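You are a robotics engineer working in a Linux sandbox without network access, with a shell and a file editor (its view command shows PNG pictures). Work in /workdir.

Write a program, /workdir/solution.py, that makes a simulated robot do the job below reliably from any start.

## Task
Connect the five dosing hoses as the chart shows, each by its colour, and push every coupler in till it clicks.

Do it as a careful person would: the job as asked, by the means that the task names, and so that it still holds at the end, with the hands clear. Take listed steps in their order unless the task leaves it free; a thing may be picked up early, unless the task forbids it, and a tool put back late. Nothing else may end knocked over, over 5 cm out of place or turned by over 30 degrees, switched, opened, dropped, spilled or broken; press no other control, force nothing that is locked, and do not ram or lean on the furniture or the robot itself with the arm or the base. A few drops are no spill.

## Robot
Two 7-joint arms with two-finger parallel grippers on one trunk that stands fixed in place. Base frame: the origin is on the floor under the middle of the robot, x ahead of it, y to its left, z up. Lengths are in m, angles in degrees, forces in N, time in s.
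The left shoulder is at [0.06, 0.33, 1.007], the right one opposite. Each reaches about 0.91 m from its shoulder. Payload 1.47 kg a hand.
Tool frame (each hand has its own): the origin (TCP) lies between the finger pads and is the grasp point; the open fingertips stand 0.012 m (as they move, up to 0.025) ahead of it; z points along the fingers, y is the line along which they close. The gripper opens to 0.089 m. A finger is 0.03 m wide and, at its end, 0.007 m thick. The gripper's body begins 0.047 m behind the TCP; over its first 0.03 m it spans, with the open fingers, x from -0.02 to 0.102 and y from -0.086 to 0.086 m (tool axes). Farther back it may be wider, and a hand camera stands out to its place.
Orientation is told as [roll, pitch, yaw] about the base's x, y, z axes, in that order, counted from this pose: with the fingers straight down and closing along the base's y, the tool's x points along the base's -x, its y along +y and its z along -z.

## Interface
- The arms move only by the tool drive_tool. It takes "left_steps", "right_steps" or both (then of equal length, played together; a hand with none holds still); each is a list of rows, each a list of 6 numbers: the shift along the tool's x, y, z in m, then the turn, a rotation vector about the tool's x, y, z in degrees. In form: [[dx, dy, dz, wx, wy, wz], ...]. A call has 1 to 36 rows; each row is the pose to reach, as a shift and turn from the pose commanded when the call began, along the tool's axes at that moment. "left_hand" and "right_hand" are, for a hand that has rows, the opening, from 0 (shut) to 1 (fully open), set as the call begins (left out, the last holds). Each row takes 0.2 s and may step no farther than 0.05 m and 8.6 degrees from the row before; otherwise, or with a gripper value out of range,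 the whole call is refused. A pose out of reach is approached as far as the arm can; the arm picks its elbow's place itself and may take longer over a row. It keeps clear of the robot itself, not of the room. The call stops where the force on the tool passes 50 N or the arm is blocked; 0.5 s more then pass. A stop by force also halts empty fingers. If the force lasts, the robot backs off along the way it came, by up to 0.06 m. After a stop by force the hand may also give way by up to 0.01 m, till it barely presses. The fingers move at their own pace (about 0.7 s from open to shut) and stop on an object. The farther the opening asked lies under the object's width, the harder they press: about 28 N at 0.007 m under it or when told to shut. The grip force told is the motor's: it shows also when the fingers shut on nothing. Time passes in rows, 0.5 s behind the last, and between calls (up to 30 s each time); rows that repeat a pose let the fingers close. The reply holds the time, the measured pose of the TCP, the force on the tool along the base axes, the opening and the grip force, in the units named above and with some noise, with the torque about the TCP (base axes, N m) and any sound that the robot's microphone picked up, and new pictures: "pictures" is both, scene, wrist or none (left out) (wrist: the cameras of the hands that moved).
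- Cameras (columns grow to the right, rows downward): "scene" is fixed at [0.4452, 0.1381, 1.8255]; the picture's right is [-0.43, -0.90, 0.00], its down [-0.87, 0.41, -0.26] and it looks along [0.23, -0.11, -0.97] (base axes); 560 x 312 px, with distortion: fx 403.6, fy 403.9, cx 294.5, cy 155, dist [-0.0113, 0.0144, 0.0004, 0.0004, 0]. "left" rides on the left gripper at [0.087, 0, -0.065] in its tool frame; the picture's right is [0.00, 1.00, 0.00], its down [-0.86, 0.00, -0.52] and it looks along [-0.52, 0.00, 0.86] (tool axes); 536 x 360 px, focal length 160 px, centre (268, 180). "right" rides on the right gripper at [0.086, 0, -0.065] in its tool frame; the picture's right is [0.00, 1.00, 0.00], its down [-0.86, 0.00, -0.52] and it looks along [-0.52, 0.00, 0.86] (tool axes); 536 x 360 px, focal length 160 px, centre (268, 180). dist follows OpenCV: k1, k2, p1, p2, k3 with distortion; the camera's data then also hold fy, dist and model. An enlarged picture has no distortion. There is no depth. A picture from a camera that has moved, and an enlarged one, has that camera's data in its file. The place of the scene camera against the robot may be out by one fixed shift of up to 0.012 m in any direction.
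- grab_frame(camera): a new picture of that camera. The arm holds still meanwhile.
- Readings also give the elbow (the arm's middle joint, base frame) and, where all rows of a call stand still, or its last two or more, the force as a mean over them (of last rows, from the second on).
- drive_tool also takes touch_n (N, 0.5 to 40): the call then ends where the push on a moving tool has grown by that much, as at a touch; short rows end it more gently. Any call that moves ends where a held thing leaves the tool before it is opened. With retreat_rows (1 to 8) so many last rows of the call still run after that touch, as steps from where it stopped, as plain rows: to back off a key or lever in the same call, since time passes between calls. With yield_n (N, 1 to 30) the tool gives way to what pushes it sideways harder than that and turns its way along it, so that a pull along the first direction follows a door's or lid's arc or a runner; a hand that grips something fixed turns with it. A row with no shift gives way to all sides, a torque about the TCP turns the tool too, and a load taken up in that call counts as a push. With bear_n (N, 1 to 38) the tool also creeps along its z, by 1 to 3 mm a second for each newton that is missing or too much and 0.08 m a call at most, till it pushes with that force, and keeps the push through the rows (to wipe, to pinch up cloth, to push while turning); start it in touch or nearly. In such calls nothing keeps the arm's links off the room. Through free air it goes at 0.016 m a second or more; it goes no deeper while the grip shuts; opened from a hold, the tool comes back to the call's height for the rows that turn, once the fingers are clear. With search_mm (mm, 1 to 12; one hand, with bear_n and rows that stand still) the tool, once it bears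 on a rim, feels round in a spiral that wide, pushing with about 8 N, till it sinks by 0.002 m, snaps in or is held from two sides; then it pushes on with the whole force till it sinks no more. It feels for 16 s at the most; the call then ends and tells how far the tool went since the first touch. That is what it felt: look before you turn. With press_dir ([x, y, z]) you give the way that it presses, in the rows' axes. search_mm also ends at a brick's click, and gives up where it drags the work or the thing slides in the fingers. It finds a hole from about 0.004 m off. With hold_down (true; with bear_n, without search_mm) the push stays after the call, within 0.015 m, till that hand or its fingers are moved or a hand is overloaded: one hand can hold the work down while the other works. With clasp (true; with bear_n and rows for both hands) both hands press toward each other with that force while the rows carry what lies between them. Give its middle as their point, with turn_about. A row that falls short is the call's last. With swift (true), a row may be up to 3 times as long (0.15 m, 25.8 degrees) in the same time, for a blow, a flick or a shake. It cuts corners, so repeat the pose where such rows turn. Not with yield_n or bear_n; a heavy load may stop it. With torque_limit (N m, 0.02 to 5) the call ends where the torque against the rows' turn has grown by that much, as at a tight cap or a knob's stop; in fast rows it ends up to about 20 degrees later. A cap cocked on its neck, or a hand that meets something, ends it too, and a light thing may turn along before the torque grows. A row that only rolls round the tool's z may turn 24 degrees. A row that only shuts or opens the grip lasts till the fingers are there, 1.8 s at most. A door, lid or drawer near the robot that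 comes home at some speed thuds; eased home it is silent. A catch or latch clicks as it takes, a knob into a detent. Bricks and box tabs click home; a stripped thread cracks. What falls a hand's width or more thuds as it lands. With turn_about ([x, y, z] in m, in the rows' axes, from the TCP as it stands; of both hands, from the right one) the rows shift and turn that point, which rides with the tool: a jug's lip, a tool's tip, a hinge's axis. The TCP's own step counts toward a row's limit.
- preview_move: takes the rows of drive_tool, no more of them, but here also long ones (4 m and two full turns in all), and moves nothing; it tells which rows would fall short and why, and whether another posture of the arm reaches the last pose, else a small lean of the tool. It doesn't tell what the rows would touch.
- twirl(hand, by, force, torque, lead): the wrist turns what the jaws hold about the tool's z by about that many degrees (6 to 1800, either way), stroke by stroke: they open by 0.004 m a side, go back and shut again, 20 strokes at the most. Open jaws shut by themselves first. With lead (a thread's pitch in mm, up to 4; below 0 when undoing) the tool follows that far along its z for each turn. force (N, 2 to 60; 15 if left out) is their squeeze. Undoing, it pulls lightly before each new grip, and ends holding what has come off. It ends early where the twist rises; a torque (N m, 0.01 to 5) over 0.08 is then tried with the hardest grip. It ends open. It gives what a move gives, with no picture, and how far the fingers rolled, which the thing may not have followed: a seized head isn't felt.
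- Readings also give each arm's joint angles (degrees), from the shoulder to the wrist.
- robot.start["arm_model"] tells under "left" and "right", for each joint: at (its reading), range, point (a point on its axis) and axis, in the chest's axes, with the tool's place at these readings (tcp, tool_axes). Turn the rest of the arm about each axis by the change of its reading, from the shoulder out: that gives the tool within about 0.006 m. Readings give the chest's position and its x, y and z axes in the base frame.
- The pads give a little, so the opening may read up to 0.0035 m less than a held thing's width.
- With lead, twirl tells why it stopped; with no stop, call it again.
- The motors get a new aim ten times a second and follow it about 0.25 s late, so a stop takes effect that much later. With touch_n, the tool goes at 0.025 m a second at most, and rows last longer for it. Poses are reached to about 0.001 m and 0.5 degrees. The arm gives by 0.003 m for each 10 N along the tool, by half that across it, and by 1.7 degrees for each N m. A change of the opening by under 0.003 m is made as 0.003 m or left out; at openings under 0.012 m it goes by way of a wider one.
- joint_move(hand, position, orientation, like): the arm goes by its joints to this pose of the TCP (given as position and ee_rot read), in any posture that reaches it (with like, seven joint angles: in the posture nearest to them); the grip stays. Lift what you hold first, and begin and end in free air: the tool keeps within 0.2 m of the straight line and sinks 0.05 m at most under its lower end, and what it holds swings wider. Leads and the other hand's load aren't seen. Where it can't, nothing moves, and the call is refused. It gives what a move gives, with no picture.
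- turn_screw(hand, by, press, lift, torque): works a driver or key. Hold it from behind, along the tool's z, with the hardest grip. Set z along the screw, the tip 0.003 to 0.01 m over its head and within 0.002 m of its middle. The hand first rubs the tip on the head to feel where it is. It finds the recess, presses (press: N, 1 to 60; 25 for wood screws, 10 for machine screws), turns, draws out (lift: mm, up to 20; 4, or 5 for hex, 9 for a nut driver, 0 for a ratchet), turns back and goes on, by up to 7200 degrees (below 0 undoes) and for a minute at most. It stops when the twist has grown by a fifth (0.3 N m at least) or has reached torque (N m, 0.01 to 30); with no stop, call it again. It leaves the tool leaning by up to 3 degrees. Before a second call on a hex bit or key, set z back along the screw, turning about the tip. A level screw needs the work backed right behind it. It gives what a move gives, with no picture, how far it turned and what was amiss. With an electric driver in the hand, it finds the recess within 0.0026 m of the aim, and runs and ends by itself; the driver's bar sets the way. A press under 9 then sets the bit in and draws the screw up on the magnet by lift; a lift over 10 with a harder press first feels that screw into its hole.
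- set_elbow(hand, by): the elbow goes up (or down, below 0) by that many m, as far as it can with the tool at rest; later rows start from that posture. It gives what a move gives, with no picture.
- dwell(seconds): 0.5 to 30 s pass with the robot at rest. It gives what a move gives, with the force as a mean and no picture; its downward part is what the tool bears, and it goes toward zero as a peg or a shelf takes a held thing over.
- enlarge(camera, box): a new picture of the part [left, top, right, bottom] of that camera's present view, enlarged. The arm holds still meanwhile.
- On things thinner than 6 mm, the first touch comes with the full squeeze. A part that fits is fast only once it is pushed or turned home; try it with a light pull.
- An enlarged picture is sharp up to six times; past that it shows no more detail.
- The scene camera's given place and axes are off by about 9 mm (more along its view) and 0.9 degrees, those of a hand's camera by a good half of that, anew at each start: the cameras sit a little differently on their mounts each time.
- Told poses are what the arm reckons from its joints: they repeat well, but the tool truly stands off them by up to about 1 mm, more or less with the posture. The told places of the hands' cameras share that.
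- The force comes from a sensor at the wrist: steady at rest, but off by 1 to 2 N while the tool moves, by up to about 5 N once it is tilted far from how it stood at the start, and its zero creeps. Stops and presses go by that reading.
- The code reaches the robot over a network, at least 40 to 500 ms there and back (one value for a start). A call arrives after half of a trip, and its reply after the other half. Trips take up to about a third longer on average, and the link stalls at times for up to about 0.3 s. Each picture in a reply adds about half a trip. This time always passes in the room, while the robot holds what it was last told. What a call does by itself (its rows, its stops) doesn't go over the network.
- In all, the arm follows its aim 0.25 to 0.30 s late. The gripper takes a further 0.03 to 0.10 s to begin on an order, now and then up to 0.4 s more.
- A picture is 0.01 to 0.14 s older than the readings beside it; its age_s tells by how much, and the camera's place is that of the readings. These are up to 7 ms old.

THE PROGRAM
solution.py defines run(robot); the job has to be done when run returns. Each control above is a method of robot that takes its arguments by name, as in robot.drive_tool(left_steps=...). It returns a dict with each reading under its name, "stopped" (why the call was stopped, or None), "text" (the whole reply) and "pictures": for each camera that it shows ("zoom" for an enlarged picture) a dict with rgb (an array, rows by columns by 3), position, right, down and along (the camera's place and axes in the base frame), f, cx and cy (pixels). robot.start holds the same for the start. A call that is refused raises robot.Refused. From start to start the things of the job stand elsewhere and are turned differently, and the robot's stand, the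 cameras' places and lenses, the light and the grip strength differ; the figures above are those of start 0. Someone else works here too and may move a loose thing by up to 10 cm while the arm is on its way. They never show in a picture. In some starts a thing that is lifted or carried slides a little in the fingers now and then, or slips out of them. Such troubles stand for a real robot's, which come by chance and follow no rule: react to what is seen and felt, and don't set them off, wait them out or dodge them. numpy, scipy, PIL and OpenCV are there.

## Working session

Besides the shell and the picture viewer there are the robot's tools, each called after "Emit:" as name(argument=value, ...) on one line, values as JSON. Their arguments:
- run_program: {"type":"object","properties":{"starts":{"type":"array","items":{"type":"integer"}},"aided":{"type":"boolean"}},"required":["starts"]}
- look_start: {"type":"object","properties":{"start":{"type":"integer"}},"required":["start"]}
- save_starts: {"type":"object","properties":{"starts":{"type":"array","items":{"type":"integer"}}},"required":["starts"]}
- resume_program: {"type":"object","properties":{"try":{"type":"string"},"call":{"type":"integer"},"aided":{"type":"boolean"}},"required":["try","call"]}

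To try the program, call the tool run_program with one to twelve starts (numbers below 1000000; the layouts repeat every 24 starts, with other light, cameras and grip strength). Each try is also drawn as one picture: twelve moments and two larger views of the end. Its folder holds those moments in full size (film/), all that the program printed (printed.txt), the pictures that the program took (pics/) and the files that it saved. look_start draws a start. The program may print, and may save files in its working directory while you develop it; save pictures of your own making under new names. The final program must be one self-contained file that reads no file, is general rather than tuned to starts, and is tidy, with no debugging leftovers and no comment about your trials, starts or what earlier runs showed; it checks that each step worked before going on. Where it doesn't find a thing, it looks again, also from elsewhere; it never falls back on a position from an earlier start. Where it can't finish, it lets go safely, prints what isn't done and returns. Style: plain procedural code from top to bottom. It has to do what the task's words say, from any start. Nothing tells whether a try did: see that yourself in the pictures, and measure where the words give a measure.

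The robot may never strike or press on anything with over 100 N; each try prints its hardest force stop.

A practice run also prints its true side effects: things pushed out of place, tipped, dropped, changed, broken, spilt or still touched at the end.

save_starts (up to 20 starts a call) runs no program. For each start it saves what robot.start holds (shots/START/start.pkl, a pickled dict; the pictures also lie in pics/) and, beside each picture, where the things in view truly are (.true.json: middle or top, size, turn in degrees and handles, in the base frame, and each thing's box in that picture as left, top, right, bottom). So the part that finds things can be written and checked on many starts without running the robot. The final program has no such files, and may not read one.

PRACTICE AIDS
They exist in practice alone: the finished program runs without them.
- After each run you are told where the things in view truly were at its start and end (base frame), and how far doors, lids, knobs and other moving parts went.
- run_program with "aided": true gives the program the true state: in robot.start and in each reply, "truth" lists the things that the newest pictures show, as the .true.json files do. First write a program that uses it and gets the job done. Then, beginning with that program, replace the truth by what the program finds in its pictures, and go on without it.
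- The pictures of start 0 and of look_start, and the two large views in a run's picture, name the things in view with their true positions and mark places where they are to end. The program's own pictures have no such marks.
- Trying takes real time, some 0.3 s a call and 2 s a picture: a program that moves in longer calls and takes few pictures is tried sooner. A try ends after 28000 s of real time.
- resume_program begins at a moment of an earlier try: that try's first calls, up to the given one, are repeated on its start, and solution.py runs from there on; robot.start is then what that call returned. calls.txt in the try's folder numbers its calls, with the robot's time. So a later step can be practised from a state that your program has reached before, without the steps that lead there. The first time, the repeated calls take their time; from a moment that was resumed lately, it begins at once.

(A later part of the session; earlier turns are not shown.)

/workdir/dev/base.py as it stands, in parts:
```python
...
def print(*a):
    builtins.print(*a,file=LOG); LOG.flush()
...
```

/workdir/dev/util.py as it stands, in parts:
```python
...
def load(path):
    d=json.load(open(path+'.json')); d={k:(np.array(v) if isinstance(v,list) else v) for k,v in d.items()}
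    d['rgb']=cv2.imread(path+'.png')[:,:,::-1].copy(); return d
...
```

```bash
cd /workdir && mkdir -p src && cat > src/a_head.py <<'E'
"""Connects the five dosing hoses as the chart shows and pushes every coupler home."""
import cv2
import numpy as np
from scipy import ndimage
from scipy.optimize import least_squares
from scipy.spatial.transform import Rotation as Rot

X, Y, Z = np.eye(3)
SIDE = {'left': 1, 'right': -1}
TOOL_DOWN = np.diag([-1.0, 1.0, -1.0])
HUES = {'yellow': (41, 72), 'blue': (211, 236), 'red': (-18, 11), 'purple': (252, 292), 'green': (115, 162)}

# A coupler, along its axis from its middle toward the nose: hose, ferrule, coloured hexagon, nose.
FERRULE_END, BODY_BACK, BODY_FRONT, NOSE_END = -0.027, -0.019, 0.013, 0.027
FLAT_RADIUS, CORNER_RADIUS = 0.008, 0.00924

FINGER_END = 0.025
PICK_GAP = 0.025
FULL_GAP = 0.089

# What is known so far: the robot's latest readings, the cameras' offsets, sockets, hoses.
S = {}


# ---------------------------------------------------------------- geometry

def unit(v):
    v = np.asarray(v, float)
    return v / np.linalg.norm(v, axis=-1, keepdims=True)


def turn(axis, degrees):
    return Rot.from_rotvec(np.multiply.outer(np.radians(degrees), axis)).as_matrix()


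def angle_between(a, b):
    return np.degrees(np.arccos(np.clip(np.sum(unit(a) * unit(b), -1), -1, 1)))


def tool_frame(roll, pitch, yaw):
    return Rot.from_euler('xyz', [roll, pitch, yaw], degrees=True).as_matrix() @ TOOL_DOWN


def grip_frame(axis, side, lean):
    """Tool axes for a coupler with this axis, taken from that side, the fingers leaning to its nose."""
    side = unit(side - np.dot(side, axis) * axis)
    cos, sin = np.cos(np.radians(lean)), np.sin(np.radians(lean))
    x, z = -axis * cos - side * sin, axis * sin - side * cos
    return np.column_stack([x, np.cross(z, x), z])


def between(start, end, share):
    """The pose that share of the way from one pose to another."""
    swing = Rot.from_matrix(start[1].T @ end[1]).as_rotvec()
    return start[0] + share * (end[0] - start[0]), start[1] @ Rot.from_rotvec(share * swing).as_matrix()


def swing_between(a, b):
    return np.degrees(Rot.from_matrix(a.T @ b).magnitude())


# ---------------------------------------------------------------- the arms

def forward(hand, joints):
    """TCP places, tool axes, joint points and joint axes for rows of joint angles."""
    model = S['arm_model'][hand]
    change = np.radians(np.atleast_2d(joints) - model['at'])
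    rot, shift = np.tile(np.eye(3), (len(change), 1, 1)), np.tile(S['chest'], (len(change), 1))
    points, axes = [], []
    for point, axis, angle in zip(np.array(model['point']), unit(model['axis']), change.T[:, :, None, None]):
        points.append(rot @ point + shift)
        axes.append(rot @ axis)
        skew = np.cross(np.eye(3), axis)
        rot = rot @ (np.eye(3) + np.sin(angle) * skew + (1 - np.cos(angle)) * skew @ skew)
        shift = points[-1] - rot @ point
    return rot @ model['tcp'] + shift, rot @ np.transpose(model['tool_axes']), np.stack(points, 1), np.stack(axes, 1)


def inverse(hand, places, frames):
    """Joint angles (elbow up, forearm little rolled) for tool poses, and their strain: inf where out of reach."""
    places, frames = np.reshape(places, (-1, 3)), np.reshape(frames, (-1, 3, 3))
    count = len(places)
    places, frames = np.tile(places, (2, 1)), np.tile(frames, (2, 1, 1))
    joints = np.repeat([[0.0, 20, 0, 100, 0, 55, 0], [0.0, 30, 0, 115, 0, -35, 0]], count, 0)
    low, high = np.transpose(S['arm_model'][hand]['range']) + [[4], [-4]]
    low, high = np.maximum(low, [-120, -90, -80, 25, -85, -180, -180]), np.minimum(high, [120, 110, 80, 180, 85, 180, 180])
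    for left in np.linspace(1, 0, 40):
        place, frame, points, axes = forward(hand, joints)
        miss = np.hstack([places - place, 0.3 * Rot.from_matrix(frames @ frame.transpose(0, 2, 1)).as_rotvec()])
        slope = np.concatenate([np.cross(axes, place[:, None] - points), 0.3 * axes], 2)
        pull = (np.array([0, 0, 1, 0, 0.6, 0, 0]) * (0.08 * left ** 3 + 1e-4)) ** 2
        push = np.einsum('nij,nj->ni', slope, miss) - pull * np.radians(joints)
        slope[((joints <= low) & (push < 0)) | ((joints >= high) & (push > 0))] = 0
        push = np.einsum('nij,nj->ni', slope, miss) - pull * np.radians(joints)
        stiffness = slope @ slope.transpose(0, 2, 1) + np.diag(pull + 1e-4 * (left + 0.02))
        step = np.degrees(np.linalg.solve(stiffness, push[..., None])[..., 0])
        joints = np.clip(joints + step / np.maximum(1, np.abs(step).max(1, keepdims=True) / 25), low, high)
    strain = (joints[:, 2] / 60) ** 2 + (joints[:, 4] / 80) ** 2
    strain += (np.clip(1 - np.minimum(joints - low, high - joints) / 15, 0, 1) ** 2).sum(1)
    strain[np.linalg.norm(miss, axis=1) > 0.001] = np.inf
    best = strain.reshape(2, count).argmin(0) * count + np.arange(count)
    return joints[best], strain[best]
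E
cat > dev/t5.py <<'E'
exec(open('src/a_head.py').read())
import pickle,time
s=pickle.load(open('shots/0/start.pkl','rb'))
S['arm_model']=s['arm_model']; S['chest']=np.array(s['chest position'])
np.set_printoptions(precision=0,suppress=True,linewidth=200)
for y in (-0.33,-0.1,0.15):
  for z in (0.83,0.94):
    for a in (0,8,16):
      xs=[0.56,0.6,0.64,0.68,0.73]
      psi=np.arctan2(y+0.33,0.6)*0.6
      R=grip_frame(-Z,-np.array([np.cos(psi),np.sin(psi),0]),a)
      t=time.time()
      q,st=inverse('right',[[x-0.02,y,z] for x in xs],[R]*5)
      print(y,z,a,q[:,5],np.isfinite(st)*1,q[-1],q[0],round(time.time()-t,2))
E
python3 dev/t5.py
```

```text
-0.33 0.83 0 [-91. -91. -91. -91. -83.] [1 1 1 1 1] [  0.  65.   0. 109.   0. -83.  -0.] [ 61.  92. -50. 145.  35. -91.  70.] 0.02
-0.33 0.83 8 [-91. -91. -89. -82. -75.] [1 1 1 1 1] [  0.  58.   0. 115.   0. -75.  -0.] [ 58.  83. -52. 149.  21. -91.  64.] 0.02
-0.33 0.83 16 [-91. -84. -78. -72. -65.] [1 1 1 1 1] [  0.  51.  -0. 120.   0. -65.  -0.] [  0.  45.   0. 151.   0. -91.   0.] 0.02
-0.33 0.94 0 [-91. -91. -88. -83. -76.] [1 1 1 1 1] [  0.  45.   0. 121.   0. -76.  -0.] [ 66.  77. -68. 156.  15. -91.  70.] 0.02
-0.33 0.94 8 [-87. -81. -76. -71. -65.] [1 1 1 1 1] [  0.  38.  -0. 125.   0. -65.  -0.] [  0.  26.  -0. 159.   0. -87.  -0.] 0.02
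-0.33 0.94 16 [-72. -67. -63. -59. -53.] [1 1 1 1 1] [  0.  32.  -0. 128.   0. -53.  -0.] [  0.  16.  -0. 162.   0. -72.  -0.] 0.02
-0.1 0.83 0 [-91. -91. -90. -84. -77.] [1 1 1 1 1] [ 23.  68.   2.  99.  11. -77.  -4.] [ 58.  64. -22. 132.  33. -91.  24.] 0.02
-0.1 0.83 8 [-91. -86. -81. -76. -69.] [1 1 1 1 1] [ 23.  61.   1. 105.  12. -69.  -4.] [ 34.  53.   2. 136.  23. -91.   2.] 0.02
-0.1 0.83 16 [-80. -75. -70. -65. -59.] [1 1 1 1 1] [ 24.  55.  -0. 110.  13. -59.  -4.] [ 36.  46.   1. 141.  23. -80.   2.] 0.02
-0.1 0.94 0 [-90. -86. -81. -77. -70.] [1 1 1 1 1] [ 24.  49.   1. 111.  12. -70.  -5.] [ 35.  38.   1. 142.  24. -90.  -1.] 0.02
-0.1 0.94 8 [-79. -75. -70. -66. -60.] [1 1 1 1 1] [ 25.  43.  -0. 115.  13. -60.  -5.] [ 37.  30.   0. 147.  25. -79.  -2.] 0.02
-0.1 0.94 16 [-65. -62. -58. -54. -49.] [1 1 1 1 1] [ 26.  37.  -1. 117.  15. -49.  -6.] [ 39.  22.  -1. 149.  27. -65.  -4.] 0.02
0.15 0.83 0 [-78. -74. -69. -63. -53.] [1 1 1 1 1] [ 42.  88.   5.  50.  25. -53. -21.] [ 53.  70.   6.  93.  33. -78. -14.] 0.02
0.15 0.83 8 [-70. -66. -61. -56. -48.] [1 1 1 1 1] [ 43.  79.   3.  62.  29. -48. -21.] [ 55.  63.   4.  99.  37. -70. -14.] 0.02
0.15 0.83 16 [-60. -56. -51. -47. -39.] [1 1 1 1 1] [ 45.  72.   0.  69.  35. -39. -22.] [ 57.  57.   2. 104.  41. -60. -15.] 0.02
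0.15 0.94 0 [-72. -68. -64. -59. -52.] [1 1 1 1 1] [ 43.  68.   3.  70.  27. -52. -20.] [ 56.  51.   4. 105.  37. -72. -16.] 0.02
0.15 0.94 8 [-62. -58. -54. -50. -43.] [1 1 1 1 1] [ 45.  62.   1.  75.  33. -43. -23.] [ 58.  45.   2. 108.  41. -62. -18.] 0.02
0.15 0.94 16 [-51. -48. -44. -39. -32.] [1 1 1 1 1] [ 48.  57.  -4.  77.  42. -32. -27.] [ 60.  40.   0. 110.  48. -51. -23.] 0.02
```

```bash
cd /workdir && cat dev/e4.py; ls runs/007_start0; tail -n 42 runs/007_start0/log.txt | cut -c1-420
```

```text
def hose(r,col):
    print('   truth',[{k:v for k,v in t.items() if k in('centre','tilt','corners','top_z')} for t in r['truth'] if t['name'].startswith(col)])
def grasp(robot,h,C,u,lean,a,gap=0.028):
    u=unit(u); C=np.array(C); side=np.cross(Z,u); side*=-np.sign(side[0])
    n=Z*np.cos(np.radians(lean))+side*np.sin(np.radians(lean))
    R=toolR(u,n,a); ar=np.radians(a)
    low=0.024*np.cos(ar)+0.015*np.sin(ar); lead=0.015*np.cos(ar)+0.024*np.sin(ar)
    p=C+u*(0.014-0.003-lead)+n*low
    s=1 if (u[1]<0)==(h=='left') else -1
    jm(robot,h,p+n*0.12,R,[0,30,0,100,0,60,90*s])
    go(robot,h,p+n*0.005,R,grip=gap/0.089)
    r=go(robot,h,p-n*0.012,R,step=0.004,touch_n=3); extra(r)
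    r=note(robot.drive_tool(**{h+'_steps':[[0]*6]*3,h+'_hand':0},pictures='wrist')); extra(r)
    q,Rq=pose(r,h); print('closed',r[h+'_finger_gap'],'depth',np.dot(p-q,n),r[h+'_ft_force'])
    r=go(robot,h,q+n*0.08,R,step=0.02,pictures='both')
    return r,R.T@u,R.T@n
def inhand(r,h,col):
    q,Rq=pose(r,h)
    t=min(couplers(r,col),key=lambda t:np.linalg.norm(t['centre']-q))
    c=Rq.T@(t['centre']-q); print('   inhand',np.round(c,4),t['tilt'],r[h+'_finger_gap']); return c
def plug(robot,h,col,S0,a,psi=0,high=0.08):
    c=inhand(S['r'],h,col)
    R=toolR(-Z,-np.array([np.cos(np.radians(psi)),np.sin(np.radians(psi)),0]),a)
    S0=np.array(S0)
    jm(robot,h,S0+Z*high-R@c-[0.06,0,0],R,[0,40,0,110,0,-30,0])
    r=robot.grab_frame(camera='scene'); hose(r,col)
    r=go(robot,h,S0+Z*0.06-R@c,R,pictures='both'); hose(r,col);c=inhand(r,h,col)
    zoom(robot,h,r['pictures'][h],S0+Z*0.03,3)
    r=go(robot,h,S0+Z*0.036-R@c,R,step=0.01)
    r=go(robot,h,S0+Z*0.01-R@c,R,step=0.002,touch_n=4,pictures='wrist'); extra(r); hose(r,col)
    r=note(robot.drive_tool(**{h+'_steps':[[0]*6]*3},bear_n=30,search_mm=8,press_dir=list(R.T@-Z),pictures='both')); extra(r); hose(r,col); inhand(r,h,col)
    print(r[h+'_position'],r[h+'_ft_force'],r['clock'])
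    zoom(robot,'scene',r['pictures']['scene'],S0+Z*0.03,5)
    q,Rq=pose(r,h)
    r=go(robot,h,q+Z*0.004,Rq,step=0.001,touch_n=5,pictures='wrist'); extra(r); hose(r,col)
    r=note(robot.drive_tool(**{h+'_steps':[[0]*6]*3,h+'_hand':0.35},pictures='wrist')); extra(r)
    q,Rq=pose(r,h)
    r=go(robot,h,q-R[:,2]*0.1,R,pictures='both'); hose(r,col)
def run(robot):
    init(robot)
    h='right'
    r,u,n=grasp(robot,h,[0.596,-0.411,0.748],[0.04,-1,0],0,10)
    plug(robot,h,'red',[0.729,-0.2147,0.785],10)
    r,u,n=grasp(robot,h,[0.641,-0.411,0.748],[-0.07,-1,0],0,10)
    plug(robot,h,'green',[0.729,-0.4083,0.81],10)
    jm(robot,h,[0.5,-0.3,0.95],frm(0,20,180))
    robot.grab_frame(camera='right')
calls.txt
film
film.png
log.txt
pics
printed.txt
solution.py
right go [ 0.7124 -0.214   0.8281] got [ 0.7129 -0.2128  0.8283] ang 0.3 None F [2.1, -1.0, -0.4] gap 0.0161 [4.2, 59.7, 15.7, 110.5, 14.8, -73.1, -16.0] t 20.7
right go [ 0.7124 -0.214   0.8021] got [ 0.7129 -0.2134  0.8187] ang 0.2 stopped in row 9 (right hand): the force on the tool changed by as much as was asked; the commanded pose now lies on the row's line, as far along as the tool got F [2.4, -1.5, 0.7] gap 0.0161 [4.3, 61.0, 15.4, 109.7, 14.4, -73.1, -15.6] t 23.4
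   | ["right joints allow a turn about the tool's z of: [270.0, -290.0]", 'stops so far: 2, the hardest at 53 N', "stopped in row 9 (right hand): the force on the tool changed by as much as was asked; the commanded pose now lies on the row's line, as far along as the tool got"] 0.1 28.0 [0.0, 0.0, 0.0] [0.08, 0.08, 0.2]
   truth [{'centre': [0.713, -0.091, 0.844], 'corners': [[0.753, -0.199, 0.884], [0.614, 0.027, 0.764], [0.614, 0.027, 0.764], [0.734, -0.214, 0.834]], 'top_z': 0.897}, {'centre': [0.597, 0.038, 0.754], 'tilt': 64}, {'centre': [0.728, -0.214, 0.812], 'tilt': 17}]
   | ["right joints allow a turn about the tool's z of: [270.0, -280.0]", 'the right tool went since the first touch: [-0.0004, -0.0075, -0.0002]', 'stops so far: 2, the hardest at 53 N'] 0.0 28.1 [-0.01, 0.0, 0.0] [0.09, -0.1, 0.18]
   truth [{'centre': [0.711, -0.096, 0.843], 'corners': [[0.749, -0.21, 0.879], [0.615, 0.025, 0.762], [0.615, 0.025, 0.762], [0.734, -0.222, 0.834]], 'top_z': 0.896}, {'centre': [0.598, 0.037, 0.753], 'tilt': 67}, {'centre': [0.727, -0.221, 0.812], 'tilt': 16}]
   inhand [-0.0037  0.      0.0154] 16 0.0161
[0.7124, -0.221, 0.8181] [5.5, -0.7, 7.3] 41.4
right go [ 0.7124 -0.221   0.8221] got [ 0.7101 -0.2211  0.8185] ang 0.6 None F [3.2, -1.0, 3.5] gap 0.0161 [4.4, 60.9, 14.1, 110.6, 13.6, -73.9, -14.3] t 44.8
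   | ["right joints allow a turn about the tool's z of: [270.0, -280.0]", 'stops so far: 2, the hardest at 53 N'] 0.1 28.1 [-0.05, 0.03, 0.0] [0.07, -0.01, 0.16]
   truth [{'centre': [0.71, -0.096, 0.843], 'corners': [[0.747, -0.21, 0.879], [0.615, 0.025, 0.762], [0.615, 0.025, 0.762], [0.732, -0.222, 0.834]], 'top_z': 0.896}, {'centre': [0.598, 0.037, 0.753], 'tilt': 67}, {'centre': [0.725, -0.221, 0.812], 'tilt': 16}]
   | ["right joints allow a turn about the tool's z of: [270.0, -280.0]", 'stops so far: 2, the hardest at 53 N'] 0.0 1.0 [-0.03, 0.02, 0.0] [0.08, 0.08, 0.16]
right go [ 0.6113 -0.2211  0.8359] got [ 0.6112 -0.2211  0.8341] ang 0.6 None F [2.1, -1.2, 0.3] gap 0.0308 [4.5, 52.7, 16.2, 132.2, 16.3, -86.6, -11.7] t 49.4
   truth [{'centre': [0.654, -0.047, 0.75], 'corners': [[0.649, -0.228, 0.749], [0.587, 0.123, 0.749], [0.587, 0.123, 0.749], [0.649, -0.228, 0.749]], 'top_z': 0.756}, {'centre': [0.573, 0.142, 0.748], 'tilt': 88}, {'centre': [0.643, -0.25, 0.748], 'tilt': 88}]
right jm [ 0.6416 -0.4031  0.8942] got [ 0.6844 -0.2055  0.8063] ang 82.3 like [ -2.  26.  -2.  95. -11.  60. -84.] 0.0 [3.0, 41.8, 12.0, 124.7, 9.0, -43.0, -33.4] stopped (right hand): the force on the tool passed its limit at 65 N (the readings are from after the stop); the commanded pose is now the measured one dt 3.0 [-8.0, -4.3, 8.1]
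right go [ 0.6416 -0.4031  0.7792] got [ 0.6429 -0.4026  0.7753] ang 0.7 None F [-0.3, 0.2, 0.3] gap 0.0279 [-20.7, 38.3, 19.2, 98.4, -28.9, 48.3, -71.5] t 55.9
right go [ 0.6416 -0.4031  0.7622] got [ 0.6421 -0.4023  0.767 ] ang 0.2 stopped in row 4 (right hand): the force on the tool changed by as much as was asked; the commanded pose now lies on the row's line, as far along as the tool got F [0.0, 0.1, 0.5] gap 0.0279 [-19.9, 39.0, 18.5, 98.5, -29.8, 47.7, -70.5] t 57.8
   | ["right joints allow a turn about the tool's z of: [290.0, -120.0]", 'stops so far: 3, the hardest at 65 N', "stopped in row 4 (right hand): the force on the tool changed by as much as was asked; the commanded pose now lies on the row's line, as far along as the tool got"] 0.0 0.0 [-0.07, 0.02, 0.0] [-0.07, -0.01, 0.02]
   | ["right joints allow a turn about the tool's z of: [290.0, -120.0]", 'stops so far: 3, the hardest at 65 N'] 0.1 28.0 [-0.05, 0.0, 0.0] [-0.05, -0.03, 0.02]
closed 0.0185 depth 0.006940108737297002 [0.0, 0.7, 1.0]
right go [ 0.6421 -0.4021  0.8473] got [ 0.6418 -0.4021  0.8473] ang 0.2 None F [-0.1, 0.2, -0.1] gap 0.0185 [-21.3, 31.2, 21.1, 97.0, -25.3, 56.4, -74.5] t 62.0
   inhand [-0.0084 -0.      0.0211] 90 0.0185
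right jm [ 0.6497 -0.4083  0.9019] got [ 0.6498 -0.4083  0.9017] ang 0.1 like [-13.  39.  -0. 134. -14. -73.   2.] 0.0 [7.9, 42.6, -24.2, 133.1, -12.9, -76.6, 17.5] None dt 5.0 [2.3, -1.1, -0.3]
   truth [{'centre': [0.724, -0.354, 0.901], 'corners': [[0.765, -0.308, 0.806], [0.765, -0.308, 0.806], [0.669, -0.409, 0.913], [0.669, -0.409, 0.913]], 'top_z': 0.953}, {'centre': [0.77, -0.305, 0.783], 'tilt': 15}, {'centre': [0.669, -0.409, 0.89], 'tilt': 1}]
right go [ 0.7097 -0.4083  0.8819] got [ 0.709  -0.4083  0.8817] ang 0.1 None F [1.7, -1.2, -0.4] gap 0.0185 [6.1, 50.1, -21.6, 119.2, -11.2, -70.3, 18.9] t 69.6
   truth [{'centre': [0.773, -0.345, 0.882], 'corners': [[0.804, -0.287, 0.789], [0.804, -0.287, 0.789], [0.729, -0.409, 0.893], [0.729, -0.409, 0.893]], 'top_z': 0.933}, {'centre': [0.808, -0.281, 0.767], 'tilt': 17}, {'centre': [0.728, -0.409, 0.87], 'tilt': 1}]
   inhand [-0.0083  0.0007  0.0207] 1 0.0185
right go [ 0.71   -0.4076  0.8577] got [ 0.7106 -0.4075  0.8579] ang 0.4 None F [1.9, -1.3, -0.2] gap 0.0185 [5.2, 54.3, -20.7, 116.7, -10.6, -71.9, 18.6] t 72.9
right go [ 0.71   -0.4076  0.8317] got [ 0.7102 -0.4071  0.8486] ang 0.1 stopped in row 8 (right hand): the force on the tool changed by as much as was asked; the commanded pose now lies on the row's line, as far along as the tool got F [1.8, -1.3, 0.6] gap 0.0185 [5.1, 55.9, -20.1, 115.9, -9.3, -72.6, 18.2] t 75.6
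   | ["right joints allow a turn about the tool's z of: [290.0, -280.0]", 'stops so far: 3, the hardest at 65 N', "stopped in row 8 (right hand): the force on the tool changed by as much as was asked; the commanded pose now lies on the row's line, as far along as the tool got"] 0.0 28.2 [-0.03, -0.02, 0.0] [0.08, 0.09, 0.18]
   truth [{'centre': [0.778, -0.339, 0.865], 'corners': [[0.818, -0.268, 0.786], [0.818, -0.268, 0.786], [0.73, -0.408, 0.86], [0.73, -0.408, 0.86]], 'top_z': 0.905}, {'centre': [0.823, -0.26, 0.765], 'tilt': 26}, {'centre': [0.73, -0.408, 0.837], 'tilt': 1}]
   | ["right joints allow a turn about the tool's z of: [260.0, -260.0]", 'the right tool went since the first touch: [-0.0001, -0.0072, -0.0208]', 'heard: snap', 'stops so far: 3, the hardest at 65 N', 'stopped in row 3 (right hand): it sank and bears again, or is held from two sides; the commanded pose is now the measured one'] 0.0 28.2 [-0.01, -0.01, 0.0] [0.08, 0.01, 0.21]
   truth [{'centre': [0.776, -0.343, 0.855], 'corners': [[0.82, -0.266, 0.783], [0.82, -0.266, 0.783], [0.73, -0.415, 0.846], [0.73, -0.415, 0.846]], 'top_z': 0.892}, {'centre': [0.826, -0.255, 0.764], 'tilt': 33}, {'centre': [0.73, -0.415, 0.823], 'tilt': 0}]
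   inhand [-0.005   0.0002  0.0201] 0 0.0185
[0.7099, -0.4147, 0.8278] [0.0, -0.5, 2.5] 91.4
right go [ 0.7099 -0.4147  0.8318] got [ 0.7099 -0.4147  0.8279] ang 0.1 stopped in row 5 (right hand): the force on the tool changed by as much as was asked; the commanded pose now lies on the row's line, as far along as the tool got F [1.1, -0.7, -2.5] gap 0.0185 [1.5, 67.9, -16.5, 105.6, -4.2, -84.3, 15.7] t 95.0
   | ["right joints allow a turn about the tool's z of: [260.0, -260.0]", 'stops so far: 3, the hardest at 65 N', "stopped in row 5 (right hand): the force on the tool changed by as much as was asked; the commanded pose now lies on the row's line, as far along as the tool got"] 0.0 28.0 [-0.04, -0.01, 0.0] [0.05, 0.07, 0.2]
   truth [{'centre': [0.777, -0.343, 0.855], 'corners': [[0.82, -0.266, 0.783], [0.82, -0.266, 0.783], [0.73, -0.415, 0.846], [0.73, -0.415, 0.846]], 'top_z': 0.892}, {'centre': [0.826, -0.255, 0.764], 'tilt': 33}, {'centre': [0.73, -0.415, 0.823], 'tilt': 0}]
   | ["right joints allow a turn about the tool's z of: [260.0, -260.0]", 'stops so far: 3, the hardest at 65 N'] 0.0 0.1 [-0.03, -0.01, 0.0] [0.06, 0.01, 0.23]
right go [ 0.6114 -0.4147  0.8452] got [ 0.6121 -0.4151  0.8453] ang 0.2 None F [1.8, -1.5, 0.4] gap 0.0308 [3.8, 51.7, -20.6, 134.5, -11.6, -87.1, 15.3] t 99.3
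   truth [{'centre': [0.777, -0.343, 0.855], 'corners': [[0.82, -0.266, 0.783], [0.82, -0.266, 0.783], [0.73, -0.415, 0.846], [0.73, -0.415, 0.846]], 'top_z': 0.892}, {'centre': [0.826, -0.255, 0.764], 'tilt': 33}, {'centre': [0.73, -0.415, 0.823], 'tilt': 0}]
right jm [ 0.5  -0.3   0.95] got [ 0.4994 -0.3004  0.9498] ang 0.2 like [  4. -17.   0. 144.  -3.  33.   6.] 0.0 [2.8, -16.9, 1.5, 144.4, -2.0, 32.4, 5.8] None dt 4.1 [0.4, -0.8, 0.4]
```

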